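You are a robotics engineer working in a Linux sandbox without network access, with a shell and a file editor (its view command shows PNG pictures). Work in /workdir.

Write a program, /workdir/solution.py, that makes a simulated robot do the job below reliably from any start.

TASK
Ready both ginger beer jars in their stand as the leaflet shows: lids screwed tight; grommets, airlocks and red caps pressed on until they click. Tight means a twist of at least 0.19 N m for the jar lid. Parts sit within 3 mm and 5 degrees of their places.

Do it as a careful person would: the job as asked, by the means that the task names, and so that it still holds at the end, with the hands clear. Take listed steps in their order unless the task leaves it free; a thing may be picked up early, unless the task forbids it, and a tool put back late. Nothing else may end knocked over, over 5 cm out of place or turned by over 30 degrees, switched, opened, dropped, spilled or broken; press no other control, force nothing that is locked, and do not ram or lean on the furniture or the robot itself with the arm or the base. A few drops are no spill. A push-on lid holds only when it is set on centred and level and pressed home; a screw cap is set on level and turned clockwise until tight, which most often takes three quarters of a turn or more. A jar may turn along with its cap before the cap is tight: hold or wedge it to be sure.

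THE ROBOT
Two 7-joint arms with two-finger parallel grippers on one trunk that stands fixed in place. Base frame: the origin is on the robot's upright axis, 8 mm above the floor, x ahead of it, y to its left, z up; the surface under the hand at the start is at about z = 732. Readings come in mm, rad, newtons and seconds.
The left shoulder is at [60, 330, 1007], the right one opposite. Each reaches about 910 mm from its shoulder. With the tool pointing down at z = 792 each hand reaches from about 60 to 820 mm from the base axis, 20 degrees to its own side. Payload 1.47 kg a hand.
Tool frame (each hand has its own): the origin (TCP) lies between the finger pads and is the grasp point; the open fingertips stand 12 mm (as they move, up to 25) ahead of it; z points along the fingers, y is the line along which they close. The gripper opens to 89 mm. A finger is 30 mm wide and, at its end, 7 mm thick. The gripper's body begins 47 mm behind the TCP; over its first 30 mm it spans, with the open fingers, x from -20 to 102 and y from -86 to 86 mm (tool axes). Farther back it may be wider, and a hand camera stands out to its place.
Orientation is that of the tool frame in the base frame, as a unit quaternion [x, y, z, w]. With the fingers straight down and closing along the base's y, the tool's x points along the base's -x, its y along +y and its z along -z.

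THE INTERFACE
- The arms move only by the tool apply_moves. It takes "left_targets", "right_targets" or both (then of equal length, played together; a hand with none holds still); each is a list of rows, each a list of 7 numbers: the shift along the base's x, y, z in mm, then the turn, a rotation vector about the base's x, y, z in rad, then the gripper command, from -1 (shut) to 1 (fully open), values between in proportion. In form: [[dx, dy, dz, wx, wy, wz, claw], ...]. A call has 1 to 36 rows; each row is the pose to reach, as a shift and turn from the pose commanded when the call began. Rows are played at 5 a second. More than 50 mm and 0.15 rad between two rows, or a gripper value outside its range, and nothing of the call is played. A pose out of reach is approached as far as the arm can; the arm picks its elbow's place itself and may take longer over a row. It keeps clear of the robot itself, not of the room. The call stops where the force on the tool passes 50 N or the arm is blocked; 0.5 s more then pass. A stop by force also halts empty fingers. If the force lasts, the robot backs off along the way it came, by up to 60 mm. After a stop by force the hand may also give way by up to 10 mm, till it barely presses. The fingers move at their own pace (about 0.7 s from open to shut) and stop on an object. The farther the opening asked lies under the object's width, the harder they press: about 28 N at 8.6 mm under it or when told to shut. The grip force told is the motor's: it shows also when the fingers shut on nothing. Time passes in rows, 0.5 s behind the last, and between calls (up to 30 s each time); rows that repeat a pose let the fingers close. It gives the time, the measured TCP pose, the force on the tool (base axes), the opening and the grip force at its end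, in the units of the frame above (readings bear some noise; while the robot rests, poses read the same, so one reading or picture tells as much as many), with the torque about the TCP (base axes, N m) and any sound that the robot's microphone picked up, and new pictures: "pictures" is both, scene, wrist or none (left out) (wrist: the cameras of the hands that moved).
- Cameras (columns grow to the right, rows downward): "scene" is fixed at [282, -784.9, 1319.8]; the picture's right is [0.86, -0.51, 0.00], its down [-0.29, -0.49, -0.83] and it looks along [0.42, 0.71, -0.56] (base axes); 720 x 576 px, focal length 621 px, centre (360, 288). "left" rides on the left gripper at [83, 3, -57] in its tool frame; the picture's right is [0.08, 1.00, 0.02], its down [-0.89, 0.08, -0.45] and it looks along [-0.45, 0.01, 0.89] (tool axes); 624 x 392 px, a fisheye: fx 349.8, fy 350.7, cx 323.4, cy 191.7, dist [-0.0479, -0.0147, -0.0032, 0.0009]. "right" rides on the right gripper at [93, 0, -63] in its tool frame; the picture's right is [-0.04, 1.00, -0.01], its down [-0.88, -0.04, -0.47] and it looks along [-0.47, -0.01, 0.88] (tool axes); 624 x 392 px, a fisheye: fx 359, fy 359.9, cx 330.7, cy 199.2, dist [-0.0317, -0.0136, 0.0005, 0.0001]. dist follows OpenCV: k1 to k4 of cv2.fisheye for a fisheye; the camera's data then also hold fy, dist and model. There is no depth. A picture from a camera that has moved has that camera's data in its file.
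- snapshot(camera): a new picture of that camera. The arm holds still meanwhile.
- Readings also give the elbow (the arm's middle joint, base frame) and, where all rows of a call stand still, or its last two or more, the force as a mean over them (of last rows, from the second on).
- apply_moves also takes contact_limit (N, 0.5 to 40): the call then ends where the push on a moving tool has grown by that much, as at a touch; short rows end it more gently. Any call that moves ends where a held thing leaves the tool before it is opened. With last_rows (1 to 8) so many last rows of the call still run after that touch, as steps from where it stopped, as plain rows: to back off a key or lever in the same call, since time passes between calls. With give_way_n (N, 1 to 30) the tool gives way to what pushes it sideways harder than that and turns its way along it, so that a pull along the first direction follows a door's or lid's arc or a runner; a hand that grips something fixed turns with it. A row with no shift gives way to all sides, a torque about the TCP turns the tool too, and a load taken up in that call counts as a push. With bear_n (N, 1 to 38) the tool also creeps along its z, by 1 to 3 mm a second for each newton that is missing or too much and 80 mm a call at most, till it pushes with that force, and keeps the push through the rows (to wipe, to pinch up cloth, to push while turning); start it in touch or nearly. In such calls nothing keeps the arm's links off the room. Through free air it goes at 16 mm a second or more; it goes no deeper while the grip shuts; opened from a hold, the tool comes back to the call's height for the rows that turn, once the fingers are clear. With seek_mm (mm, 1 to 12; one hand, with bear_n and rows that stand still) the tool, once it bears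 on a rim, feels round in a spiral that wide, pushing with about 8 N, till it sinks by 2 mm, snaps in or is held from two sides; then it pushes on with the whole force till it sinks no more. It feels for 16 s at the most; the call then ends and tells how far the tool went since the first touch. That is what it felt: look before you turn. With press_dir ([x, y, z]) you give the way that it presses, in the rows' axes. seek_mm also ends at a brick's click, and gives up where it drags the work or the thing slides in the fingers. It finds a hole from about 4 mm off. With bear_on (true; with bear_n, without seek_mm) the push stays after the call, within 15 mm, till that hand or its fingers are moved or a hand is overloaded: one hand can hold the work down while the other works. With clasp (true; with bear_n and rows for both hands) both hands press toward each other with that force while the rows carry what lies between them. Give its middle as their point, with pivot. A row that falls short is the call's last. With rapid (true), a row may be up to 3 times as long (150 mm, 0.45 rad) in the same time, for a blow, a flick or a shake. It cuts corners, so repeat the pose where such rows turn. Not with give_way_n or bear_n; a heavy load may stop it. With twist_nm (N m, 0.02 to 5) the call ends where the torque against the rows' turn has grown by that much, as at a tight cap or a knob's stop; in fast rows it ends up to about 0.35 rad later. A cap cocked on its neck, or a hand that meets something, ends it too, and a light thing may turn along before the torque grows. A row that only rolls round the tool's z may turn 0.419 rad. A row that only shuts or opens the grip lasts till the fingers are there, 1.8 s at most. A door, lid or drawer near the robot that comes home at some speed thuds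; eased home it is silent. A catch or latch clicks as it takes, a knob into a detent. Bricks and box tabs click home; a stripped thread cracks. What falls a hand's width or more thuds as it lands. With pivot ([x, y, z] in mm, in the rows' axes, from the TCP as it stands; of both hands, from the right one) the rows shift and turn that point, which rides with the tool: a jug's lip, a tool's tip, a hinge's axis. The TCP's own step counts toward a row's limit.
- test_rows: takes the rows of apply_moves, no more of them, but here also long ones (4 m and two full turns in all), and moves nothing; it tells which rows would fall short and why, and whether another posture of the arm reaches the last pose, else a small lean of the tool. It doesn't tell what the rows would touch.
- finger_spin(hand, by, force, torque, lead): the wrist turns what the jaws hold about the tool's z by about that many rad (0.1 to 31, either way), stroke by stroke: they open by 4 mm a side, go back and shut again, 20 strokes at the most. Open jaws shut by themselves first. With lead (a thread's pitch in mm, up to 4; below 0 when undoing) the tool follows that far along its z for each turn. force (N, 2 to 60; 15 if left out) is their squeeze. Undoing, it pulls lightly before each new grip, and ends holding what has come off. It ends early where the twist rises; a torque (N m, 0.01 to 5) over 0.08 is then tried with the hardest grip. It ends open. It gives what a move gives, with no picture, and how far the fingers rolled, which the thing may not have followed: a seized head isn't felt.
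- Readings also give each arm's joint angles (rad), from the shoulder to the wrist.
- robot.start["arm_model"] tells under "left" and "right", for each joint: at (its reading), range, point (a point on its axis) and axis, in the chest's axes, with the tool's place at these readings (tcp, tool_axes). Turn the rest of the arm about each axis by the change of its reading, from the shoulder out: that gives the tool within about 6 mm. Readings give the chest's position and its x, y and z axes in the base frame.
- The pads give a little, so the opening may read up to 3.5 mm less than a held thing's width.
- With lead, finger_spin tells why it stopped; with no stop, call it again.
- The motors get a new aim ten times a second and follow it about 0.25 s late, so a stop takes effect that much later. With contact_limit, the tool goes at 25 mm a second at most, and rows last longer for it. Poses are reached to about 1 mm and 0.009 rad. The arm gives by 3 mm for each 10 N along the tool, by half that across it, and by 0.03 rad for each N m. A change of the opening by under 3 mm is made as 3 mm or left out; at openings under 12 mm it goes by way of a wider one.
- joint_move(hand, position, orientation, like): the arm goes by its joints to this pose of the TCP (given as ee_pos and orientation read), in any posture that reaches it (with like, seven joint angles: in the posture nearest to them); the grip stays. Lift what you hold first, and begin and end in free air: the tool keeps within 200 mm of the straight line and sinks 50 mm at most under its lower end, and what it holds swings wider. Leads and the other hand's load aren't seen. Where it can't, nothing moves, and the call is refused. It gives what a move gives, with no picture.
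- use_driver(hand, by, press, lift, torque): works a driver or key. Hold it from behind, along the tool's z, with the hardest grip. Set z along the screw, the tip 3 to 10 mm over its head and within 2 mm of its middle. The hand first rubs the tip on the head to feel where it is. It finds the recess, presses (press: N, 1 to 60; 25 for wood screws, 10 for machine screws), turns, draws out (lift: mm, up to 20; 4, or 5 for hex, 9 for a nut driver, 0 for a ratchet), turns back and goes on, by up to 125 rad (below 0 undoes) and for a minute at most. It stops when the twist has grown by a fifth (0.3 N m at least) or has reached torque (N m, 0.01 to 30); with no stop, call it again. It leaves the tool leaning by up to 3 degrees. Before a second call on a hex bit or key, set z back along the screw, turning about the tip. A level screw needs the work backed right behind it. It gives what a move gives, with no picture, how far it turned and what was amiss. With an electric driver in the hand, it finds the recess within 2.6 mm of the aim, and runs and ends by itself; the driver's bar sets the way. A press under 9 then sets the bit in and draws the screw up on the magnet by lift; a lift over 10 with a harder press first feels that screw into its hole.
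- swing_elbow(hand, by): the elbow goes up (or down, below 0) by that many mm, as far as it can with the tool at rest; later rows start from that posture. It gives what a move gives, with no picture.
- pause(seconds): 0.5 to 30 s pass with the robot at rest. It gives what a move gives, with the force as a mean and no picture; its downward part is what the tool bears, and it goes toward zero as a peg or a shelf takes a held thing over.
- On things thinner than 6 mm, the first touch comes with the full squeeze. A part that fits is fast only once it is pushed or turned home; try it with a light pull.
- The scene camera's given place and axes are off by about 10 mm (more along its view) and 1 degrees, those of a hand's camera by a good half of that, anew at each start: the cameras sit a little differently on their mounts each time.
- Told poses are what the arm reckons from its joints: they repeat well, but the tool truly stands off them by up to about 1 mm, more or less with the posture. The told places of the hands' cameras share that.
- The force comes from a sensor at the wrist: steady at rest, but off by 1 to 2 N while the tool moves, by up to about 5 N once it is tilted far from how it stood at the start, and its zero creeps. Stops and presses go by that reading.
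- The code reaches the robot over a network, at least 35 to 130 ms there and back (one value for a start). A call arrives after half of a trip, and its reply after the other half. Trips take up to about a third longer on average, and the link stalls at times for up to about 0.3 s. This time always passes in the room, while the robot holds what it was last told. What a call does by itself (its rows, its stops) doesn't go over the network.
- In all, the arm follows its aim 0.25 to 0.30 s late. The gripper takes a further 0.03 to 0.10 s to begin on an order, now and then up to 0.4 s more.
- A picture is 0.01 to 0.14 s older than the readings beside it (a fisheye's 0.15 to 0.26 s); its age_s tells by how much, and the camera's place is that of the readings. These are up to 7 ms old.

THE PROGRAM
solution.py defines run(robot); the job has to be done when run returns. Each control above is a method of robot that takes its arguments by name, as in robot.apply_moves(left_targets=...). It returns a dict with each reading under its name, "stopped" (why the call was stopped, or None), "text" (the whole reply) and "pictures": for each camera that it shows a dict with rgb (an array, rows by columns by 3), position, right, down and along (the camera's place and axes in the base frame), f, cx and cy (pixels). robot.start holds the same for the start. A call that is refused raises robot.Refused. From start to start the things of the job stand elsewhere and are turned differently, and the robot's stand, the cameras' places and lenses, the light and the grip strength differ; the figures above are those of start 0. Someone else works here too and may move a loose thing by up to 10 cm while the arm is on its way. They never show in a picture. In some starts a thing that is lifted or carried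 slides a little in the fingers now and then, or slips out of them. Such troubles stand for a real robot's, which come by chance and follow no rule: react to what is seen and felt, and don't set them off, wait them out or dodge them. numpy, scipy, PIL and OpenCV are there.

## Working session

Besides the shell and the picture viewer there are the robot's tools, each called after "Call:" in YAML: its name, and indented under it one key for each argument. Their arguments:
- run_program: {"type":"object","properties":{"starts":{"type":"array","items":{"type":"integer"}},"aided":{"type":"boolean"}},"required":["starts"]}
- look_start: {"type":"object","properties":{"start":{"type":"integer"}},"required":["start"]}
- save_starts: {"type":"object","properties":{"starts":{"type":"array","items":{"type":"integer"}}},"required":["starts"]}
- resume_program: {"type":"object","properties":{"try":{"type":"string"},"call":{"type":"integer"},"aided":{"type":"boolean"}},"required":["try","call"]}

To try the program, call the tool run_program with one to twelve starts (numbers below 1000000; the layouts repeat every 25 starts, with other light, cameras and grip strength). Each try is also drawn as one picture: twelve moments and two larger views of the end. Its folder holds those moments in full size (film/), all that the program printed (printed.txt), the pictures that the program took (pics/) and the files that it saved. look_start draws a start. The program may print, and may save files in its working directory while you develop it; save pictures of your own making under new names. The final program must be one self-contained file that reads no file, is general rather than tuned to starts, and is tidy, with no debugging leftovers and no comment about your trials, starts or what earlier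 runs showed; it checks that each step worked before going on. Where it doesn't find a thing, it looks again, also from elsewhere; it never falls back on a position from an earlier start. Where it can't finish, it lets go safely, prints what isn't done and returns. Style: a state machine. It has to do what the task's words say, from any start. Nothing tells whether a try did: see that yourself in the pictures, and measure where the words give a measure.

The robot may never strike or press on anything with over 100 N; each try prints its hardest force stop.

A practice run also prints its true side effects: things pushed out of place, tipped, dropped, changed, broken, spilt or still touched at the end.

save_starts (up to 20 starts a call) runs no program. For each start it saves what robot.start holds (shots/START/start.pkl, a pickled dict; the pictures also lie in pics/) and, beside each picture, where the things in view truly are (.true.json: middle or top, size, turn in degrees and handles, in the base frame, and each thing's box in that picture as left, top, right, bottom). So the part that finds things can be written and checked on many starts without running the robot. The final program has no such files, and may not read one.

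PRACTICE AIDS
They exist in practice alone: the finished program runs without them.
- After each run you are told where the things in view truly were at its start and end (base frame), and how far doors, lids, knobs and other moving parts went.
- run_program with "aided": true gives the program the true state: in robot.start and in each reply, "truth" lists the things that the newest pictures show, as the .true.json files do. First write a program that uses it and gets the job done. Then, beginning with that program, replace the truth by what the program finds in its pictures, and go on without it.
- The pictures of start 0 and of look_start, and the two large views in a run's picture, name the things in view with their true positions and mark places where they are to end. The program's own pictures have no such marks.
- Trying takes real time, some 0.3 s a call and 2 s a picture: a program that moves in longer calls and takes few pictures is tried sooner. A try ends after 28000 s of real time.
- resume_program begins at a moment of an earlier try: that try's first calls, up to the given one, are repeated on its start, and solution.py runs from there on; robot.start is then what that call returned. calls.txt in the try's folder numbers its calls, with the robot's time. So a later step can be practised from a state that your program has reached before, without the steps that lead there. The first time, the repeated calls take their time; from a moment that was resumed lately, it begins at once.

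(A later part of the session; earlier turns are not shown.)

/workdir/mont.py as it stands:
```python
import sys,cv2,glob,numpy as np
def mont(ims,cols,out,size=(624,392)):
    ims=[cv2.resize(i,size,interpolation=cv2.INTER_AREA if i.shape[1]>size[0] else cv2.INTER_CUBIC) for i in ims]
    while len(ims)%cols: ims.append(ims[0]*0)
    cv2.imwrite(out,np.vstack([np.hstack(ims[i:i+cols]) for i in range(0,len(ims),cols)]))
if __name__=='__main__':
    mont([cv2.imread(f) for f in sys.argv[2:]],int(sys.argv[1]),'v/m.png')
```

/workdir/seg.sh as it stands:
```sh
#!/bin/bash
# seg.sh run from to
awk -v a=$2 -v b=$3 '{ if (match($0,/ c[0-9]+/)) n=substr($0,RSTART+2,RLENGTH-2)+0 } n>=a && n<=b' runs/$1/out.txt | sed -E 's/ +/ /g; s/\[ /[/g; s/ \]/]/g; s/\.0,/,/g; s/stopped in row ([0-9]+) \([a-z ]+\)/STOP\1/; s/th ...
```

```bash
cd /workdir && cat vi.py off.py; sed -n 100,152p runs/017_start23/out.txt | cut -c1-200
```

```text
from off import *
ids=sys.argv[2:]; ims=[]
for i in ids:
    r,n=i.split(':'); e=list(entries(r.replace('s','_start')))[int(n)]; im=rgb(e)[...,::-1].copy()
    if sys.argv[1]=='c': im=im[172:,220:440].copy()
    cv2.putText(im,i+' '+e['tag'],(3,14),0,.45,(0,255,255),1); ims.append(im)
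mont(ims,min(len(ims),4 if sys.argv[1]=='c' else 2),'v/m.png',(300,300) if sys.argv[1]=='c' else (624,392))
import os; os.environ['OMP_NUM_THREADS']='1'
import pickle,glob,sys,time
from final import *
from mont import mont
np.set_printoptions(linewidth=220,suppress=True,precision=1)
NM=dict(jar='starter jar',weight='glass weight',lid='jar lid',grommet='grommet',airlock='airlock',float='airlock float',cap='dust cap',stand='jar stand')
PART={p.name:p for p in PARTS}
def entries(*pats):
    for pat in pats:
        for r in sorted(glob.glob(f'/workdir/runs/{pat}' + ('' if 'start' in pat else '*'))):
            if not os.path.exists(r+'/log.pkl'): continue
            L=pickle.load(open(r+'/log.pkl','rb')); F=sorted([f for f in glob.glob(r+'/pics/*.png') if 'scene' not in f],key=lambda f:int(os.path.basename(f).split('_')[0]))[-len(L):]
            for i,e in enumerate(L):
                e['file']=F[i]
                e['run']=r; e['i']=i; e['id']='%s:%d'%(r.split('/')[-1].replace('_start','s'),i); yield e
def rgb(e): return cv2.imread(e['file'])[...,::-1]
def pic(e):
    cam=HandCamera.__new__(HandCamera); vars(cam).update(e['cam'])
    return Picture(dict(e['pic'],rgb=rgb(e)),cam,e['w'])
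def true(e,name,p):
    T=[t for t in e['truth'] or [] if t['name']==NM[name]]
    return min(T,key=lambda t:span(np.array(t['centre'])-p)) if T else None
def draw(e,P,bodies,size=220,zoom=1.2,centre=None,text=''):
    u=P.project(bodies[0].point(bodies[0].edges[0].high.mean(0)) if centre is None else centre)[0]
    o=np.clip(u-size/2,0,[624-size,392-size]).astype(int)
    im=cv2.resize(rgb(e)[o[1]:o[1]+size,o[0]:o[0]+size,::-1],None,fx=zoom,fy=zoom,interpolation=cv2.INTER_CUBIC)
    for b,c in zip(bodies,[(0,255,0),(255,0,255),(0,255,255)]):
        for ed in b.edges:
            for q in (P.project(b.point(b.showing(ed,P.eye)))-o+.5)*zoom-.5: cv2.circle(im,tuple(int(round(x)) for x in q.clip(-999,999)),0,c,-1)
    cv2.putText(im,e['id']+' '+text,(3,12),0,.4,(0,255,255),1); return im
def drops(pat='016'):
    E=list(entries(pat)); out=[]
    for i,e in enumerate(E):
        if e['state']=='far' and i+3<len(E) and E[i+1]['state']=='near':
            near=E[i+1:i+4]; spot=np.array(e['pic']['position']); t=true(e,e['part'],spot); t2=true(near[0],e['part'],t['centre'])
            if t2 and span(np.subtract(t2['centre'],t['centre']))<30: out.append((e,near,t2))
    return out
   c36 r 12 [ 653.  -345.2  860.4] F [0.5 0.4 0.1] T [-0.05, 0.06, -0.01] w 56.7 0.1 j [ 0.4 -0.  -0.   0.6] el [-330. 1257.] 
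   c37 r 2 [ 653.5 -345.8  861. ] F [0.2 0.1 0.3] T [-0.03, 0.09, -0.03] w 43.9 27.8 j [ 0.4 -0.  -0.   0.6] el [-331. 1256.] 
STATE right jar lift c37 t72
  pic 14 c38 [656.0, -346.0, 797.0] y-79 t0 [746.0, 848.0]
     refine jar 0.93 [ 657.2 -345.7  746.7] yaw 11.4 lean 0.0 err [1.2 0.3] 0.4
   c39 r 5 [ 653.2 -345.6  931.5] F [0.4 0.3 0.1] T [-0.03, 0.04, -0.01] w 0.0 17.4 j [ 0.3 -0.  -0.   0.8] el [-331. 1271.] stopped in row 5 (right hand): the held thing left the tool; the commanded 
STATE right jar look_round c39 t73
   c40 r 5 [ 599.5 -345.5  986.6] F [0.3 0.4 0.2] T [-0.03, 0.02, -0.02] w 14.8 0.0 j [-0.1 -0.   0.   0.5] el [-331. 1302.] 
  pic 15 c41 [658.0, -346.0, 797.0] y-79 t0 [746.0, 848.0]
    hints 0.76 [ 797.8 -384.   779.7] 0.74 [ 791.2 -420.6  779.7]
   c42 r 15 [ 642.4 -320.8  901.6] F [0.3 0.4 0.2] T [-0.05, 0.04, -0.01] w 14.8 0.1 j [ 0.4 -0.  -0.5  1. ] el [-299. 1252.] 
  pic 16 c43 [658.0, -346.0, 797.0] y-79 t0 [746.0, 848.0]
   c44 r 16 [ 783.3 -256.6  901.9] F [0.3 0.4 0.6] T [-0.04, 0.05, -0.03] w 14.8 0.1 j [ 0.7  0.4 -0.4  0.6] el [-354. 1201.] 
  pic 17 c45 [658.0, -346.0, 797.0] y-79 t0 [746.0, 848.0]
   c46 r 9 [ 764.4 -487.4  901.4] F [0.4 0.5 0.4] T [-0.05, 0.05, -0.03] w 14.8 0.0 j [ 0.7  0.3 -0.3  0.6] el [-415. 1207.] 
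  pic 18 c47 [658.0, -346.0, 797.0] y-79 t0 [746.0, 848.0]
POSE jar 0.55 lean 91 afloat -4.8 true 0 err [141.5 -56.3 -35.7]
   c48 r 13 [ 638.9 -350.   902. ] F [0.4 0.4 0.2] T [-0.05, 0.06, -0.03] w 14.8 0.0 j [ 0.4 -0.1 -0.5  1. ] el [-304. 1253.] 
  pic 19 c49 [658.0, -346.0, 797.0] y-79 t0 [746.0, 848.0]
   c50 r 16 [ 783.9 -292.7  901.7] F [0.  0.6 0.6] T [-0.07, 0.01, -0.03] w 14.8 0.1 j [ 0.7  0.4 -0.4  0.6] el [-366. 1202.] 
  pic 20 c51 [658.0, -346.0, 797.0] y-79 t0 [746.0, 848.0]
   c52 r 8 [ 750.8 -487.4  901.4] F [0.2 0.7 0.4] T [-0.07, 0.02, -0.03] w 14.8 0.0 j [ 0.6  0.3 -0.3  0.5] el [-412. 1218.] 
  pic 21 c53 [658.0, -346.0, 797.0] y-79 t0 [746.0, 848.0]
POSE jar 0.43 lean 89 afloat 1.4 true 0 err [136.8 -54.8 -29.1]
   c54 r 9 [ 570.3 -392.   987. ] F [0.3 0.7 0.6] T [-0.08, 0.05, -0.03] w 14.8 0.1 j [-0.2  0.5  0.1  0.5] el [-309. 1304.] 
  pic 22 c55 [658.0, -346.0, 797.0] y-79 t0 [746.0, 848.0]
    hints 0.57 [ 662.7 -610.4  768.6] 0.56 [ 714.3 -616.4  779.7]
   c56 r 16 [ 534.5 -444.1  901.9] F [0.2 0.6 0.2] T [-0.06, 0.04, -0.01] w 14.8 0.1 j [ 0.2  0.8 -0.7  1.1] el [-374. 1286.] 
  pic 23 c57 [658.0, -346.0, 797.0] y-79 t0 [746.0, 848.0]
   c58 r 15 [ 690.  -485.9  902.1] F [0.3 0.6 0.5] T [-0.07, 0.06, -0.03] w 14.8 0.0 j [ 0.7  1.  -0.8  0.7] el [-484. 1221.] 
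  pic 24 c59 [658.0, -346.0, 797.0] y-79 t0 [746.0, 848.0]
   c60 r 6 [ 566.9 -480.4  901.8] F [0.2 0.6 0.5] T [-0.08, 0.04, -0.03] w 14.8 0.0 j [ 0.3  1.3 -0.6  0.6] el [-440. 1279.] 
  pic 25 c61 [658.0, -346.0, 797.0] y-79 t0 [746.0, 848.0]
POSE jar 0.73 lean 5 afloat -0.7 true 0 err [   1.3 -279.4    2.8]
STATE right jar find c61 t137
   c62 r 6 [ 607.7 -606.2  901.8] F [0.3 0.7 0.4] T [-0.08, 0.04, -0.04] w 87.6 0.1 j [ 0.5  1.  -0.8  0.5] el [-485. 1249.] 
  pic 26 c63 [658.0, -346.0, 797.0] y-79 t0 [746.0, 848.0]
     search jar -0.09 [ 655.7 -628.4  749.8] yaw 0.0 lean 0.0 err [  -2.3 -282.4] -11.0
     search jar 0.27 [ 657.7 -634.4  749.8] yaw 0.0 lean 0.0 err [  -0.3 -288.4] -11.0
STATE right jar look_round c63 t141
   c64 r 7 [ 555.6 -483.2  986.7] F [0.1 0.4 0.4] T [-0.04, 0.02, -0.03] w 15.6 0.1 j [ 0.3  2.  -0.6  0.6] el [-420. 1291.] 
  pic 27 c65 [658.0, -346.0, 797.0] y-79 t0 [746.0, 848.0]
    hints 0.92 [ 726.2 -652.2  779.7] 0.92 [ 726.2 -651.6  779.7]
   c66 r 14 [ 597.  -443.3  902. ] F [0.1 0.5 0.2] T [-0.05, 0.01, 0.01] w 15.6 0.1 j [-0.5  2.1 -0.   0.9] el [-234. 1246.] 
  pic 28 c67 [658.0, -346.0, 797.0] y-79 t0 [746.0, 848.0]
   c68 r 15 [ 759.4 -486.9  902. ] F [0.1 0.7 0.4] T [-0.08, 0.01, -0.04] w 15.6 0.1 j [-0.7  2.6  0.6  0.6] el [-310. 1202.] 
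  pic 29 c69 [658.0, -346.0, 797.0] y-79 t0 [746.0, 848.0]
   c70 r 6 [ 632.4 -483.   901.7] F [0.  0.6 0.4] T [-0.08, 0.0, -0.03] w 15.6 0.0 j [-0.4  2.3  0.6  0.6] el [-287. 1262.] 
  pic 30 c71 [658.0, -346.0, 797.0] y-79 t0 [746.0, 848.0]
POSE jar 0.78 lean 87 afloat 0.2 true 0 err [  88.3 -296.6  -24.7]
STATE right jar turn_up c71 t165
PLAN c1.4 w66 [ 755.3 -642.1  779. ] -0.5,0.45 [ 701.8 -379.1  785.7] -0.8,0.40
   c72 r 26 [ 749.2 -629.2  980. ] F [0.2 0.4 0.8] T [-0.05, 0.06, 0.0] w 77.5 0.1 j [-1.2  1.6  1.6  1.5] el [-360. 1109.] right hand out of reach, approached as far as the arm can: row 26 (row 26: j
```

```bash
cd /workdir && python vi.py f 017s23:15 017s23:22 017s23:27 017s23:29
```

```text
(no output)
```

View /workdir/v/m.png

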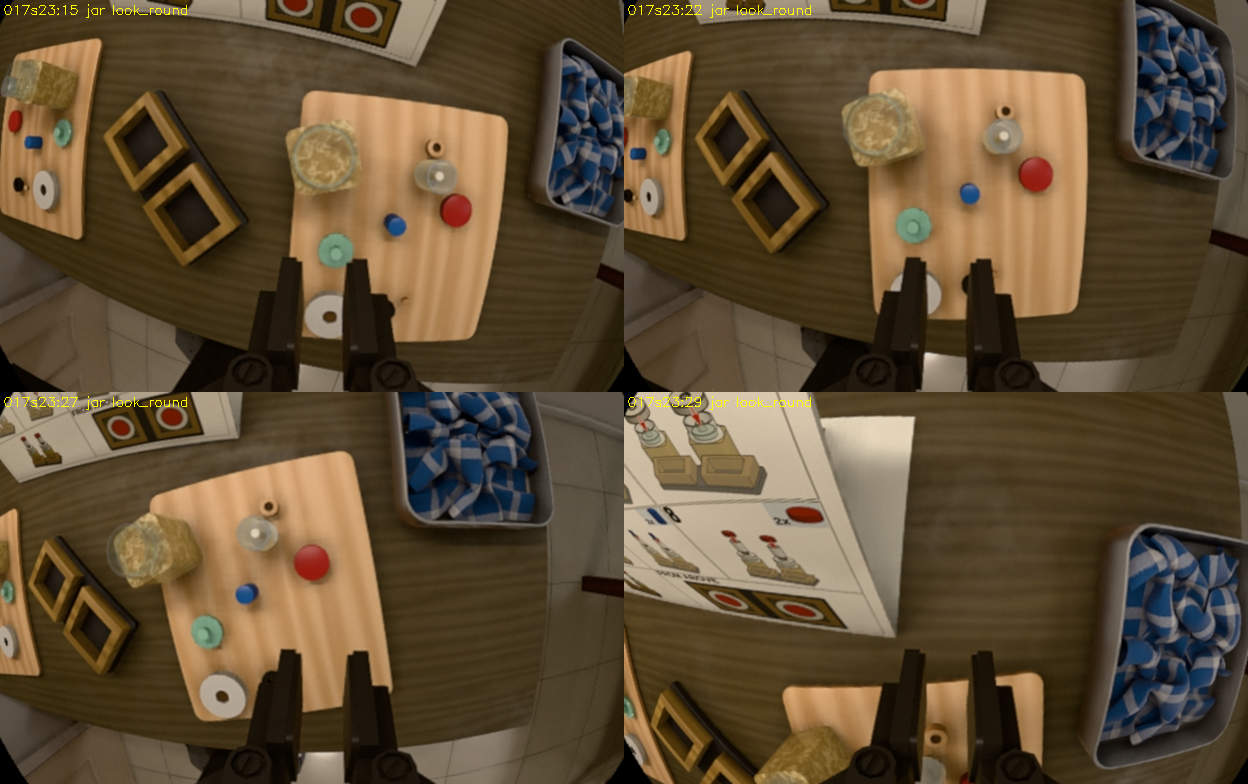

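```bash
cd /workdir && cat > ev.sh <<'EOF'
#!/bin/bash
# ev.sh run pattern : the recovery events for a part
grep -E "STATE|NOTE|hints|POSE|PLAN|leant|blocked|thud" runs/$1/out.txt | awk -v p="$2" '/^STATE/{on=($0 ~ p)} on' | grep -vE "choose|tick_off" | sed -E 's/ +/ /g; s/\[ /[/g; s/ \]/]/g; s/ j \[[^]]*\]//; s/ T \[[^]]*\]//; s/STATE (left|right) [a-z]+ /S /' | cut -c1-190
EOF
chmod +x ev.sh; ./ev.sh 017_start23 "left airlock"; echo; ./ev.sh 017_start5 "right airlock"
```

```text
S find c661 t1637
NOTE sabotage left airlock
S grasp c663 t1640
S lift c668 t1649
NOTE sabotaged
S look_round c675 t1670
 hints 1.00 [613.7 -116.6 756.3] 1.00 [613.7 -116. 756.3]
POSE airlock 0.98 lean 94 afloat -0.6 true 91 err [0. -1.5 0.9]
S turn_up c684 t1694
PLAN c4.9 w30 [598.6 -127. 767.7] -1.9,-0.58 [626.9 1. 803.8] 0.6,1.06
S look_round c688 t1717
 hints 1.00 [613.2 -118. 756.3] 0.64 [496.8 -322.6 783.3]
POSE airlock 0.97 lean 94 afloat -1.3 true 91 err [-0.5 -1.2 -0.]
S turn_up c698 t1745
PLAN c6.0 w30 [600. -125.7 768.1] 1.2,0.45 [638.9 -3.3 779.] 1.4,0.39
S look_round c702 t1766
 hints 1.00 [612.4 -118.7 756.3] 0.67 [710.2 -334.7 756.3]
POSE airlock 0.99 lean 92 afloat -0.7 true 91 err [0.2 -0.6 -0.3]
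S turn_up c711 t1786
PLAN c6.3 w30 [599.6 -125.6 767.7] -1.9,-0.52 [626.7 1. 803.4] 0.6,1.09
S look_round c715 t1808
 hints 1.00 [613.3 -118.1 756.3] 0.73 [570.7 -325.1 783.3]
POSE airlock 0.98 lean 95 afloat -1.2 true 91 err [-0.2 -1.1 0.7]
S turn_up c725 t1838
PLAN c6.6 w64 [618.3 -107.9 764.3] -0.4,0.45 [636.1 17.8 775.5] 0.6,0.45
S look_round c737 t1885
 hints 0.85 [645.2 8.1 756.3] 0.60 [530. 185.7 756.3]
POSE airlock 0.88 lean 89 afloat -0.4 true 90 err [-0.5 0.7 0.]
S turn_up c746 t1903
PLAN c1.1 w30 [644.4 2.1 780.4] -1.0,0.00 [643.4 2. 780.4] -1.8,-0.02
S look_round c752 t1926
 hints 0.88 [646.7 -11.8 756.3] 0.55 [612.5 -157.6 756.3]
POSE airlock 0.91 lean 91 afloat -0.2 true 90 err [0.1 -0. 0.4]
S turn_up c761 t1948
PLAN c1.3 w63 [646.1 -1.1 775.9] 0.5,0.00 [642.3 18.8 776.1] 0.6,0.00
S look_round c772 t1990
 hints 0.87 [646.4 9.1 756.3] 0.62 [534.8 198.7 756.3]
POSE airlock 0.87 lean 89 afloat -0.7 true 90 err [-0.6 1.2 -0.2]
S turn_up c781 t2015
PLAN c1.1 w30 [645.6 3.6 780.2] -1.0,0.00 [643.3 2. 780.4] -1.8,-0.02
S look_round c792 t2057
 hints 0.88 [647.6 7.2 756.3] 0.55 [560. 121.8 756.3]
POSE airlock 0.82 lean 90 afloat -0.1 true 90 err [0.2 0.9 0.2]
S turn_up c802 t2082
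PLAN c0.2 w30 [636. -4.9 777.3] -1.8,-0.58 [631.4 12.7 804.8] -0.2,0.99
 c808 l 36 [613.4 99.3 970.4] F [0.6 -0.3 -0.3] w 0.0 15.4 el [206. 1238.] heard: thud | stopped in row 23 (left hand): the held thing left the tool; the commanded pose is now the measured o
S look_round c808 t2111
 hints 0.90 [599.2 39.5 756.3] 0.56 [536.2 210.5 756.3]
POSE airlock 0.88 lean 89 afloat -0.6 true 90 err [0.5 -0.1 -0.1]
S turn_up c817 t2132
PLAN c0.2 w30 [595. 24.6 777.6] -1.3,-0.52 [627.1 1. 804.2] 0.6,1.04
S look_round c829 t2178
 hints 0.85 [644.6 2. 783.3] 0.70 [530. 185.6 756.3]
POSE airlock 0.91 lean 6 afloat -0.1 true 0 err [-0.7 -2.1 0.1]
S turn_up c838 t2201
PLAN c0.1 w30 [643.2 1.6 813.8] 1.6,0.00 [642. 3.6 813.6] -0.2,0.11
S give_up c850 t2245
S finish c850 t2245
 c853 l 0 [421.1 293.3 1025.5] F [0.2 -0.4 -0.7] w 42.4 0.1 el [488. 1252.] the left forearm leant on something, up to 31 N | stops so far: 1 | stopped (left hand): the arm was blocked; the 

S find c762 t1784
NOTE sabotage right airlock
S grasp c765 t1787
S lift c770 t1797
NOTE sabotaged
S look_round c777 t1819
 c778 r 36 [589.7 -300.6 978.] F [0.4 -0.6 -0.9] w 88.7 0.1 el [-326. 1302.] heard: thud, thud | hardest press of base, trunk or arm so far: 67 N | stops so far: 18
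 hints 0.72 [656.3 -123.4 754.6] 0.71 [730.1 -491.8 781.7]
POSE airlock 0.33 lean 178 afloat 0.2 true 90 err [207.2 -110.5 756.1]
POSE airlock 0.37 lean 102 afloat 0.0 true 90 err [293.4 -501.6 754.7]
 hints 0.62 [769.2 -453.1 754.6] 0.59 [915.6 -453.7 754.6]
POSE airlock 0.58 lean 107 afloat -2.1 true 90 err [318.3 -454.3 744.9]
POSE airlock 0.63 lean 170 afloat -1.8 true 90 err [473. -449. 755.6]
 hints 0.71 [889.9 -140.9 754.6] 0.64 [895.9 -124.7 754.6]
POSE airlock 0.68 lean 20 afloat -3.6 true 0 err [149.9 -353. -14.8]
S turn_up c815 t1906
PLAN c5.1 w30 [908.3 -125.4 797.] 0.9,0.00 [650.9 -340.7 810.9] -0.6,-0.36
S look_round c816 t1914
 hints 0.81 [908.8 -187.6 754.6] 0.70 [914.8 -164.2 754.6]
POSE airlock 0.33 lean 179 afloat 7.8 true 0 err [137. -422.7 7.4]
POSE airlock 0.29 lean 174 afloat -0.1 true 0 err [151.1 -388.2 -9.4]
 hints 0.67 [876.4 -241.1 754.6] 0.66 [892.6 -137.9 754.6]
POSE airlock 0.54 lean 168 afloat 0.7 true 0 err [122.8 -473.8 -7.7]
POSE airlock 0.63 lean 15 afloat -5.6 true 0 err [149. -351. -16.3]
 hints 0.68 [890.7 -140.8 754.6] 0.63 [895.5 -124. 754.6]
POSE airlock 0.67 lean 22 afloat -2.9 true 0 err [149.8 -353.8 -14.3]
S turn_up c853 t2004
PLAN c5.1 w30 [908.3 -125.7 797.4] -2.2,0.00 [639.4 -348.1 810.8] -0.6,0.38
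S look_round c855 t2017
 hints 0.85 [921.3 -112.9 754.6] 0.83 [908.1 -188.5 754.6]
POSE airlock 0.53 lean 15 afloat -5.1 true 0 err [149.9 -349.2 -15.7]
POSE airlock 0.43 lean 22 afloat 4.6 true 0 err [123.8 -409.9 -6.8]
 hints 0.61 [769. -453. 754.6] 0.60 [916.6 -456. 754.6]
POSE airlock 0.60 lean 108 afloat -3.6 true 90 err [318.9 -454.5 744.]
POSE airlock 0.62 lean 170 afloat -1.7 true 90 err [473.4 -449.9 755.7]
 hints 0.65 [890.3 -140.4 754.6] 0.63 [886.1 -190.8 781.7]
POSE airlock 0.66 lean 22 afloat -3.2 true 0 err [149.9 -353.7 -14.6]
S turn_up c892 t2107
PLAN c6.3 w30 [905.5 -122.8 796.6] 1.0,0.20 [648.8 -345. 811.8] 0.2,-0.19
S look_round c893 t2117
 hints 0.92 [900.1 -129.5 781.7] 0.77 [921.7 -113.9 754.6]
POSE airlock 0.54 lean 14 afloat -4.1 true 0 err [145.1 -351.1 -14.8]
POSE airlock 0.43 lean 170 afloat 1.2 true 0 err [148.7 -353.8 -7.5]
 hints 0.69 [876.2 -241.5 754.6] 0.66 [892.4 -136.5 754.6]
POSE airlock 0.54 lean 168 afloat 1.1 true 0 err [123.3 -473.5 -7.2]
POSE airlock 0.63 lean 16 afloat -4.3 true 0 err [149.4 -350.2 -15.1]
 hints 0.72 [890.1 -141.4 754.6] 0.64 [895.5 -124.6 754.6]
POSE airlock 0.66 lean 19 afloat -3.2 true 0 err [150.1 -352.5 -14.3]
S turn_up c930 t2207
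PLAN c6.2 w30 [908.4 -125.5 797.6] -2.3,0.00 [640. -347.7 811.1] -0.6,0.34
S look_round c932 t2220
 hints 0.86 [908. -187.2 754.6] 0.84 [922.4 -110.4 754.6]
POSE airlock 0.47 lean 16 afloat 3.2 true 0 err [124.6 -410.3 -7.6]
POSE airlock 0.31 lean 19 afloat 0.5 true 0 err [138.4 -342.2 -10.6]
 hints 0.66 [875.1 -241.2 754.6] 0.60 [768.3 -453. 754.6]
POSE airlock 0.53 lean 167 afloat -1.7 true 0 err [123.5 -474.7 -9.8]
POSE airlock 0.59 lean 106 afloat -1.6 true 90 err [317.7 -454.8 745.2]
 hints 0.71 [890.3 -139.6 754.6] 0.65 [895.7 -124.6 754.6]
POSE airlock 0.68 lean 21 afloat -3.0 true 0 err [149.8 -353.1 -14.2]
S turn_up c969 t2316
PLAN c7.6 w30 [908.2 -125.4 797.5] -2.2,0.00 [639.6 -348. 810.9] -0.6,0.36
S look_round c971 t2329
 hints 0.79 [909.1 -186.7 754.6] 0.72 [913.9 -162.7 754.6]
POSE airlock 0.37 lean 172 afloat 1.1 true 0 err [134.5 -422.1 2.2]
POSE airlock 0.32 lean 175 afloat -0.4 true 0 err [151. -392.2 -9.8]
 hints 0.67 [876.4 -241. 754.6] 0.61 [767.8 -452.2 754.6]
POSE airlock 0.55 lean 164 afloat -0.1 true 0 err [124.4 -475.6 -7.9]
POSE airlock 0.59 lean 107 afloat -2.4 true 90 err [318.2 -454.6 744.8]
 hints 0.76 [889.5 -141.1 754.6] 0.62 [895.5 -124.9 754.6]
POSE airlock 0.68 lean 21 afloat -3.0 true 0 err [150.2 -353.2 -14.3]
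S turn_up c1008 t2420
PLAN c7.7 w30 [908.5 -125.6 797.5] 0.9,0.00 [651. -340.6 810.9] -0.6,-0.36
S look_round c1009 t2428
 hints 0.86 [921.7 -111.9 754.6] 0.80 [907.9 -189.3 754.6]
POSE airlock 0.53 lean 11 afloat -4.6 true 0 err [147.3 -349.4 -15.1]
POSE airlock 0.45 lean 169 afloat -1.6 true 0 err [139.4 -424.3 -0.]
 hints 0.65 [876.3 -241.7 754.6] 0.62 [768.9 -453.5 754.6]
POSE airlock 0.54 lean 168 afloat 0.3 true 0 err [123.2 -473.7 -8.]
POSE airlock 0.56 lean 105 afloat -0.0 true 90 err [317. -454.6 746.2]
 hints 0.72 [890.6 -140.8 754.6] 0.64 [896. -125.2 754.6]
POSE airlock 0.63 lean 17 afloat -4.2 true 0 err [149.7 -349.8 -15.1]
POSE airlock 0.63 lean 14 afloat -5.0 true 0 err [148.5 -349. -15.7]
 hints 0.62 [652.9 -36.3 754.6] 0.61 [654.1 -83.1 754.6]
POSE airlock 0.29 lean 180 afloat 0.7 true 90 err [206.4 -39. 756.1]
POSE airlock 0.33 lean 180 afloat -0.4 true 90 err [205.4 -55.4 755.]
 hints 0.83 [902.6 -126.4 781.7] 0.63 [891.8 -192.4 781.7]
POSE airlock 0.40 lean 171 afloat -0.5 true 0 err [149. -353.7 -9.4]
POSE airlock 0.40 lean 87 afloat 2.2 true 0 err [119.2 -412.7 -24.6]
S give_up c1080 t2596
```

```bash
cd /workdir && ./ev.sh 017_start8 "right jar" | head -40; echo; ./ev.sh 017_start15 "jar" | head -70
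```

```text
S find c31 t64
NOTE sabotage right jar
S grasp c33 t67
S lift c38 t76
NOTE sabotaged
S look_round c45 t97
 hints 0.74 [684.7 -24.3 797.4] 0.62 [861.7 -345.9 785.2]
POSE jar 0.46 lean 89 afloat 0.7 true 0 err [56.1 136.5 -31.7]
POSE jar 0.55 lean 91 afloat 0.4 true 0 err [207.2 -197. -32.9]
 hints 0.77 [909.9 -356.6 797.4] 0.71 [895.5 -365. 785.2]
POSE jar 0.63 lean 95 afloat -0.8 true 0 err [235.2 -201.9 -33.]
POSE jar 0.64 lean 100 afloat 1.0 true 0 err [235.8 -201.2 -30.3]
 hints 0.71 [686.2 123.9 785.2] 0.71 [692.2 -7.5 797.4]
POSE jar 0.47 lean 94 afloat -0.1 true 0 err [-43. -167.5 -30.1]
POSE jar 0.47 lean 89 afloat 0.2 true 0 err [57.5 137.8 -33.5]
 hints 0.78 [677.3 -12.5 785.2] 0.74 [410.3 -58.7 797.4]
POSE jar 0.52 lean 88 afloat -0.1 true 0 err [55. 140.8 -31.9]
POSE jar 0.31 lean 88 afloat -0.3 true 0 err [-205.8 92.9 -24.5]
 hints 0.73 [916.2 -52.1 797.4] 0.69 [907.2 -18.5 797.4]
POSE jar 0.54 lean 3 afloat 0.9 true 0 err [281.8 95.5 3.4]
POSE jar 0.54 lean 6 afloat 0.6 true 0 err [264.1 153.2 -5.6]
S give_up c116 t303

S find c30 t61
NOTE sabotage right jar
S grasp c32 t64
S lift c37 t72
NOTE sabotaged
S look_round c44 t92
 hints 0.86 [691.1 -84.9 782.1] 0.84 [727.1 -187.5 770.4]
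POSE jar 0.65 lean 88 afloat -2.6 true 90 err [-42.1 98.1 3.9]
S turn_up c53 t125
PLAN c6.1 w64 [675. -69.6 785.4] -1.2,0.20 [749. -251.8 785.9] -1.0,0.17
S look_round c59 t150
 hints 0.75 [681.8 -82.7 770.4] 0.74 [704.6 53.5 770.4]
POSE jar 0.58 lean 91 afloat 0.3 true 90 err [-15.8 99.4 -5.6]
POSE jar 0.66 lean 90 afloat -1.1 true 0 err [-15.6 -145.3 -33.2]
S turn_up c74 t191
PLAN c13.7 w59 [714.3 23. 772.9] 2.1,-0.52 [743.3 -247.5 817.6] 0.6,1.05
S give_up c74 t191
S find c77 t200
NOTE sabotage left jar
S grasp c79 t203
S lift c84 t212
NOTE sabotaged
S look_round c90 t229
 hints 0.93 [705.4 292.2 767.8] 0.70 [743.8 313.8 767.8]
POSE jar 0.92 lean 91 afloat -2.0 true 90 err [0.7 1.9 -2.4]
S turn_up c99 t261
PLAN c4.9 w58 [717.7 315.2 779.8] -2.0,0.00 [692.2 242.3 781.6] 1.0,-0.01
S look_round c103 t283
 hints 0.81 [707.5 299.9 779.6] 0.57 [666.7 310.7 779.6]
POSE jar 0.94 lean 91 afloat -2.3 true 90 err [0.7 0.9 -3.2]
S turn_up c113 t316
PLAN c5.2 w57 [717.7 314.2 779.2] 1.1,0.00 [692.2 242.3 781.4] -2.2,0.01
S look_round c116 t336
 hints 0.84 [704.4 290.2 767.8] 0.82 [705. 302.2 779.6]
POSE jar 0.94 lean 91 afloat -1.8 true 90 err [1.2 1.5 -2.2]
S turn_up c125 t367
PLAN c6.5 w58 [718.2 314.8 779.9] -2.0,0.00 [692.3 242.4 781.5] 1.0,-0.02
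S look_round c128 t388
 hints 0.85 [704.2 303.2 779.6] 0.72 [863.8 289.4 779.6]
POSE jar 0.92 lean 90 afloat -1.6 true 90 err [0.7 0.5 -2.6]
S turn_up c138 t420
PLAN c6.6 w57 [717.7 313.8 780.] 1.1,0.00 [692.2 242.2 781.3] -2.2,-0.00
S look_round c141 t440
 hints 0.83 [708.2 300.6 779.6] 0.56 [631.4 282. 767.8]
POSE jar 0.93 lean 90 afloat -2.1 true 90 err [0.8 0.6 -3.1]
S turn_up c150 t470
PLAN c8.1 w57 [717.7 313.9 779.3] -2.0,0.00 [692.2 242.3 781.4] 1.0,-0.00
S look_round c153 t490
 hints 0.84 [704.2 302.6 779.6] 0.75 [865.6 289.4 779.6]
POSE jar 0.91 lean 90 afloat -2.6 true 90 err [0.4 1. -3.2]
S turn_up c163 t524
PLAN c8.0 w58 [717.4 314.3 779.2] 1.1,0.00 [692.1 242.2 781.6] -2.2,-0.00
S look_round c166 t543
 hints 0.83 [704.6 300.7 779.6] 0.53 [632. 282.7 767.8]
POSE jar 0.93 lean 90 afloat -2.0 true 90 err [0.6 0.6 -2.9]
S turn_up c175 t574
PLAN c9.4 w57 [717.6 314. 779.6] -2.0,0.00 [692.2 242.2 781.4] 1.0,0.00
S look_round c178 t595
 hints 0.84 [703.9 289.7 767.8] 0.83 [708.1 301.1 779.6]
POSE jar 0.92 lean 91 afloat -2.2 true 90 err [0.9 1.2 -2.8]
S turn_up c188 t628
PLAN c9.2 w58 [717.8 314.6 779.4] 1.1,0.00 [692.3 242.3 781.5] -2.2,0.02
S look_round c191 t648
 hints 0.80 [705.7 308.7 779.6] 0.56 [631.3 282.3 767.8]
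POSE jar 0.92 lean 90 afloat -2.8 true 90 err [0.7 1.5 -3.6]
S turn_up c200 t680
PLAN c10.6 w58 [717.7 314.8 778.8] -2.0,0.00 [692.2 242.3 781.5] 1.0,-0.01
S look_round c203 t700
 hints 0.85 [707.9 301.4 779.6] 0.58 [632.3 290. 767.8]
POSE jar 0.91 lean 90 afloat -2.9 true 90 err [-0.1 0.9 -2.9]
```

```bash
cd /workdir && ./seg.sh 017_start15 99 104 | cut -c1-200; ./seg.sh 017_start15 113 117 | cut -c1-200; ./seg.sh 017_start23 684 689 | cut -c1-200;  ./seg.sh 017_start23 698 703 | cut -c1-200; grep -n "hardest press" runs/017_start5/out.txt | head -2 | cut -c1-400; grep -nE "^  pic" runs/017_start15/out.txt | sed -n '16,19p;31,34p'; grep -nE "^  pic" runs/017_start8/out.txt | sed -n '16,16p'
```

```text
 pic 32 c99 [711, 302, 774.0] y-121 t90 [745, 802.0]
POSE jar 0.92 lean 91 afloat -2.0 true 90 err [0.7 1.9 -2.4]
STATE left jar turn_up c99 t261
 c100 l 31 [717.3 314.5 995.7] F [0.3 -0.3 0.1] w 70.4 0.1 
 c101 l 13 [717.4 315.1 839.9] F [0.1 -0.6 -0.2] w 70.4 0.1 
 c102 l 15 [718. 315.6 790.1] F [0.1 0.2 2.6] w 70.4 0.2 
 c103 l 8 [719. 315.2 790.1] F [0.8 0.1 0.1] w 70.4 0.2 STOP4: touch
STATE left jar look_round c103 t283
 c104 l 36 [655.6 272.7 995.6] F [0.2 0.1 -0.4] w 70.4 0.1 
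 pic 36 c113 [711, 302, 774.0] y-121 t90 [745, 802.0]
POSE jar 0.94 lean 91 afloat -2.3 true 90 err [0.7 0.9 -3.2]
STATE left jar turn_up c113 t316
 c114 l 26 [716.7 314.2 995.1] F [0.5 -0.1 0.1] w 69.1 0.1 
 c115 l 13 [715.6 313.3 838.4] F [0.5 0.2 -0.3] w 69.1 0.1 
 c116 l 15 [716.2 313.5 790.2] F [0.4 0.4 0.4] w 69.1 0.1 STOP14: touch
STATE left jar look_round c116 t336
 c117 l 31 [658.6 308.7 995.8] F [0.3 -0.4 -0.2] w 69.1 0.0 
 pic 172 c684 [622, -112, 752.0] y-60 t91 [730, 773.0]
POSE airlock 0.98 lean 94 afloat -0.6 true 91 err [0. -1.5 0.9]
STATE left airlock turn_up c684 t1694
 c685 l 36 [613.7 100.7 970.] F [0. -0.3 -0.5] w 41.6 0.1 
 c686 l 12 [599.4 -126. 971.1] F [0.1 -0.2 -0.1] w 41.6 0.0 
 c687 l 12 [598.3 -125.8 827.6] F [0.2 -0.1 -0.2] w 41.6 0.1 
 c688 l 15 [599.6 -125.4 794.8] F [1.6 1. -0.2] w 41.6 0.1 STOP11: touch
STATE left airlock look_round c688 t1717
 c689 l 36 [612.7 98.9 969.9] F [0.3 -0.1 -0.3] w 41.6 0.0 
 pic 176 c698 [622, -112, 752.0] y-60 t91 [730, 773.0]
POSE airlock 0.97 lean 94 afloat -1.3 true 91 err [-0.5 -1.2 -0.]
STATE left airlock turn_up c698 t1745
 c699 l 36 [608.4 24.3 970.5] F [-0.1 0.4 -0.1] w 41.6 0.1 
 c700 l 8 [599.3 -125.5 971.1] F [0.1 -0.2 -0.2] w 41.6 0.0 
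 c701 l 12 [598.8 -126.5 828.1] F [-0.2 -0.1 -0.2] w 41.6 0.1 
 c702 l 15 [599.3 -126.6 800.1] F [-0.3 0.2 0.6] w 41.6 0.0 STOP9: touch
STATE left airlock look_round c702 t1766
 c703 l 4 [598.9 -126.5 908.5] F [0. -0.1 -0.3] w 41.6 0.1 
148:   c60 l 5 [303.6 298.7 915.7] F [ 0.6 -0.4 -0.6] T [0.04, 0.03, 0.04] w 15.3 0.1 j [-1.5 -0.5 -0.7  1.1] el [ 495. 1076.] the left forearm leant on something, up to 60 N | hardest press of base, trunk or arm so far: 60 N | stops so far: 2 | stopped in row 4 (left hand): the arm was blocked; the commanded pose is now the measured one
150:   c62 l 9 [302.2 303.2 913.8] F [ 0.7 -0.3 -0.7] T [0.03, 0.03, 0.03] w 15.3 0.1 j [-1.5 -0.5 -0.7  1.1] el [ 495. 1075.] the left forearm leant on something, up to 58 N | hardest press of base, trunk or arm so far: 60 N | stops so far: 3 | stopped in row 2 (left hand): the arm was blocked (forearm on something outside); the commanded pose is now the measured one
115:  pic 15 c47 [717.0, -179.0, 774.0] y49 t90 [745.0, 802.0]
118:  pic 16 c49 [717.0, -179.0, 774.0] y49 t90 [745.0, 802.0]
120:  pic 17 c51 [730.0, 185.0, 799.0] y6 t0 [745.0, 853.0]
122:  pic 18 c53 [717.0, -179.0, 774.0] y49 t90 [745.0, 802.0]
198:  pic 30 c95 [711.0, 302.0, 774.0] y-121 t90 [745.0, 802.0]
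200:  pic 31 c97 [711.0, 302.0, 774.0] y-121 t90 [745.0, 802.0]
202:  pic 32 c99 [711.0, 302.0, 774.0] y-121 t90 [745.0, 802.0]
214:  pic 33 c107 [711.0, 302.0, 774.0] y-121 t90 [745.0, 802.0]
116:  pic 15 c48 [644.0, -163.0, 816.0] y120 t0 [760.0, 873.0]
```

```bash
cd /workdir && python vi.py f 017s15:15 017s15:29 017s15:31 017s8:15; ./seg.sh 017_start5 44 66 1 | grep -v "pic\|search\|refine" | sed -E 's/ T \[[^]]*\]//' | cut -c1-160
```

```text
 c44 r 12 [645.2 -133. 942.1] F [0.4 0. -3.1] w 44.5 28.1 j [0.4 0.3 -0.1 0.9] el [-308. 1259.] 
HELD right jar err [0.7 -0.6 -1.2] tt 0
STATE right jar set c45 t87
 c46 r 10 [685.1 -101.5 890.2] F [0.1 0. -3.5] w 44.5 27.5 j [0.6 0.3 -0.1 0.9] el [-292. 1218.] 
 c47 r 24 [684.9 -101.6 862.9] F [0.4 0.1 -2.1] w 44.5 27.7 j [0.6 0.3 -0.2 0.8] el [-295. 1210.] STOP23: touch
SETZ jar 0.2
 c48 r 1 [685. -101.5 862.9] F [0.2 0.2 -2.3] w 44.5 27.6 j [0.7 0.3 -0.2 0.8] el [-295. 1210.] 
 c49 r 2 [685. -101.5 862.9] F [0.2 0.1 0.1] w 55.1 0.1 j [0.7 0.3 -0.2 0.8] el [-295. 1210.] 
STATE right jar check c49 t98
 c50 r 4 [684.9 -101.7 892.7] F [0.2 -0.1 0.] w 55.1 0.0 j [0.6 0.3 -0.1 0.9] el [-296. 1218.] 
 c51 r 5 [661.8 -121.3 907.6] F [0.1 0.1 -0.1] w 88.1 0.0 j [0.5 0.3 -0.1 0.8] el [-308. 1240.] 
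STATE right jar tick_off c52 t101
STATE right jar choose c52 t101
 c53 r 1 [661.9 -121.1 907.6] F [0.1 0.2 -0.2] w 88.1 0.0 j [0.5 0.3 -0.1 0.8] el [-307. 1240.] 
 c54 r 11 [390.9 -330.2 1021.7] F [0.2 0.2 0.2] w 88.1 0.0 j [-0.7 0.1 0.1 1.1] el [-297. 1267.] 
 c55 r 0 [389.9 -330.8 1021.4] F [0. -0.1 -0.1] w 88.1 0.0 j [-0.7 0. 0. 1.1] el [-328. 1267.] 
STATE left jar find c55 t108
STATE left jar look_round c55 t108
 c56 l 5 [334.3 297.6 985.7] F [0.6 0.3 -0.3] w 15.3 0.0 j [-1.2 0.1 0.1 0.9] el [340. 1168.] 
 hints 0.77 [284.1 254.4 778.6] 0.69 [240.9 178.8 778.6]
 c58 l 12 [329.9 298.6 983.7] F [0.3 -0.1 -0.7] w 15.3 0.0 j [-1.3 -0.4 -0.5 1.1] el [485. 1141.] the left forearm leant on something, up to 18 N | | STOP2: the
 c60 l 5 [303.6 298.7 915.7] F [0.6 -0.4 -0.6] w 15.3 0.1 j [-1.5 -0.5 -0.7 1.1] el [495. 1076.] the left forearm leant on something, up to 60 N | hardest press
 c62 l 9 [302.2 303.2 913.8] F [0.7 -0.3 -0.7] w 15.3 0.1 j [-1.5 -0.5 -0.7 1.1] el [495. 1075.] the left forearm leant on something, up to 58 N | hardest press
POSE jar 0.69 lean 2 afloat 0.3 true 0 err [-512.2 121. 1.]
STATE left jar find c63 t128
 c64 l 5 [301. 307. 912.1] F [0.8 -0.2 -0.3] w 88.4 0.1 j [-1.5 -0.5 -0.7 1.1] el [495. 1075.] the left forearm leant on something, up to 49 N | hardest press o
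STATE left jar look_round c65 t131
 c66 l 5 [299. 307.6 912.2] F [0.5 -0.3 -0.8] w 15.3 0.0 j [-1.5 -0.5 -0.7 1.1] el [495. 1072.] the left forearm leant on something, up to 50 N | hardest press 
```

View /workdir/v/m.png

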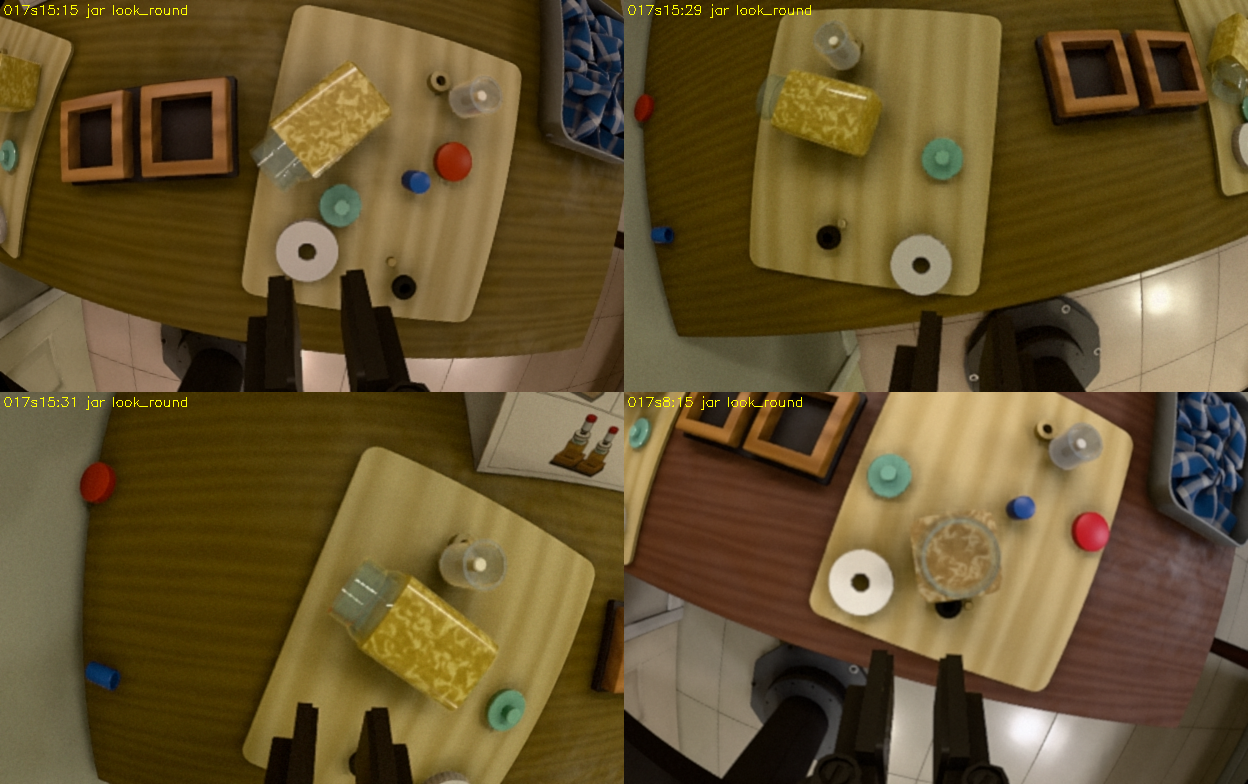

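```bash
cd /workdir && sed -n 1,45p runs/017_start5/out.txt | sed -E 's/ +/ /g; s/ F \[.*//' | cut -c1-150 | sed -n 5,42p; ./seg.sh 017_start23 746 753 | cut -c1-170; for r in runs/01[2-7]_*; do awk -v r=$r '/^STATE.*survey/{on=1} /^STATE.*choose/{on=0} on && /search (jar|airlock)/{n++; if(n%2==0) printf "%s ", $3} END{printf "| "}' $r/out.txt; done
```

```text
 c4 r 1 [ 389.7 -329.9 1022. ]
 c5 l 12 [ 593.4 69. 1050.9]
 pic 0 c6 
 search pocket 0.72 [ 900. -186. 753.5] yaw 85.9 lean 0.0
 refine pocket 0.54 [ 899. -187.2 753.5] yaw 82.7 lean 0.0
 search pocket 0.65 [ 906. -129. 753.5] yaw 166.2 lean 0.0
 refine pocket 0.59 [ 906.6 -128.7 753.5] yaw 168.1 lean 0.0
 c7 l 8 [ 777.7 81.7 1059.7]
 pic 1 c8 
 search lid 0.49 [956.6 -6.2 750. ] yaw 0.0 lean 0.0 err [ 358.6 -137.2] 
 search cap 0.39 [ 921.6 -143.7 750. ] yaw 0.0 lean 0.0 err [200.6 231.3] 
 search float 0.94 [694.1 171.3 750. ] yaw 0.0 lean 0.0 err [ 4.1 -18.7] 
 search weight 0.95 [711.6 126.3 750. ] yaw 0.0 lean 0.0 err [ 2.6 -17.7] 
 search grommet 0.52 [921.6 -1.2 750. ] yaw 0.0 lean 0.0 err [ 341.6 -211.2] 
 c9 l 10 [ 523.4 118.1 1050.2]
 pic 2 c10 
 search pocket 0.81 [ 689. -106. 753.5] yaw 0.0 lean 0.0
 refine pocket 0.46 [ 692.1 -109. 753.5] yaw 1.1 lean 0.0
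 search pocket 0.78 [686. -13. 753.5] yaw 0.0 lean 0.0
 refine pocket 0.54 [689.4 -14.8 753.5] yaw 1.0 lean 0.0
 c11 l 5 [ 565. 213.9 1059.7]
 pic 3 c12 
 search lid 1.00 [599.4 120.2 750. ] yaw 0.0 lean 0.0 err [ 1.4 -10.8] 
 search cap 0.87 [701.9 260.2 750. ] yaw 0.0 lean 0.0 err [ -0.1 -14.8] 
 search float 0.86 [689.4 177.7 750. ] yaw 0.0 lean 0.0 err [ -0.6 -12.3] 
 search weight 0.96 [709.4 132.7 750. ] yaw 0.0 lean 0.0 err [ 0.4 -11.3] 
 search grommet 0.97 [581.9 195.2 750. ] yaw 0.0 lean 0.0 err [ 1.9 -14.8] 
 c13 l 6 [610.3 226.5 943. ]
 pic 4 c14 
 c15 l 10 [585.5 244.7 940.7]
 pic 5 c16 
 c17 l 8 [623.1 149. 920.2]
 pic 6 c18 
 c19 l 5 [519.1 159. 914.6]
 pic 7 c20 
CAL share 0.87 z 745.5 s 0.924 [-10. -0.1 -6. ] [598.0, 131.0, 753.0] y-16 t0 [746.0, 761.0]
 search jar 0.20 [738.4 123.2 745.5] yaw 0.0 lean 0.0 err [-54.6 -13.8] -7.0
 search jar 0.20 [743.4 125.2 745.5] yaw 0.0 lean 0.0 err [-49.6 -11.8] -7.0
 pic 188 c746 [644, 18, 761.0] y4 t90 [740, 782.0]
POSE airlock 0.88 lean 89 afloat -0.4 true 90 err [-0.5 0.7 0.]
STATE left airlock turn_up c746 t1903
 c747 l 27 [645.1 2.3 971.3] F [0.2 -0.2 -0.3] w 41.6 0.1 
 c748 l 11 [644.6 2.2 840.4] F [0.2 -0.1 -0.6] w 41.6 0.0 
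 c749 l 15 [644.9 2.5 788.4] F [0. -0.3 -0.4] w 41.6 0.0 
 c750 l 8 [644.5 2.5 780.] F [0. -0.1 -0.5] w 41.6 0.0 
 c751 l 2 [644.6 2.5 780.] F [0. -0.2 -0.6] w 29.1 28.5 
 c752 l 29 [644.1 2.8 895.6] F [-0.1 -0.5 -0.5] w 0.0 22.6 STOP7: the held thing left the tool
STATE left airlock look_round c752 t1926
 c753 l 25 [594.8 32.4 985.] F [0. 0.1 -0.3] w 0.0 22.7 
0.71 0.99 0.80 0.91 | 0.76 0.99 0.79 0.93 | 0.88 0.79 0.75 0.74 | 0.74 0.86 0.71 0.85 | 0.86 0.61 0.91 0.66 | 0.93 0.85 0.78 0.87 | 0.84 0.82 0.90 0.77 | 0.79 0.85 0.80 0.89 | 0.79 0.83 | 0.84 0.66 0.82 0.81 | 0.88 0.85 0.86 0.62 | 0.85 0.66 0.89 0.66 | 0.71 0.86 0.75 0.92 | 0.64 0.86 0.84 0.84 | 0.87 0.87 0.86 0.75 | | 0.96 0.90 0.83 0.73 | 0.85 0.93 0.83 0.69 | 0.84 0.82 0.90 0.78 | 0.65 0.90 0.65 0.89 | 0.82 0.88 0.70 0.86 | 0.86 0.67 0.91 0.73 | 0.53 0.85 0.80 0.84 | 0.87 0.87 0.86 0.74 | 0.83 0.81 0.80 0.71 | 0.87 0.26 0.84 0.55 | 0.85 0.88 0.53 0.88 | 0.85 0.86 0.77 0.89 | 0.80 0.62 0.87 0.72 0.98 0.80 0.90 0.82 0.97 0.99 0.77 0.87 0.85 0.96 | 0.60 0.89 0.63 0.93 1.00 0.80 0.89 0.80 0.91 0.81 0.76 0.87 1.00 0.79 0.95 | 0.65 0.88 0.71 0.90 1.00 0.75 0.87 0.90 0.95 1.00 0.91 0.87 0.77 0.93 | 0.88 0.90 0.80 0.88 1.00 0.86 0.93 0.85 0.88 1.00 0.78 0.89 0.88 0.86 1.00 | 0.87 0.69 0.85 0.82 1.00 0.88 0.94 0.79 0.90 1.00 0.70 0.85 0.87 0.79 0.84 | 0.59 0.88 0.79 0.83 0.99 0.73 0.86 0.71 0.86 0.96 0.76 0.87 0.86 0.80 0.83 | 0.87 0.21 0.85 0.55 0.82 0.97 1.00 0.81 0.88 0.76 0.96 | 0.84 0.87 0.49 0.88 1.00 0.83 0.92 0.79 0.79 0.78 0.95 | 0.58 0.89 0.58 0.91 | 0.90 0.91 0.77 0.88 | 0.87 0.55 0.83 0.76 | 0.88 0.73 0.86 0.82 | 0.20 0.87 0.54 0.86 | 0.83 0.87 0.50 0.86 | 
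```

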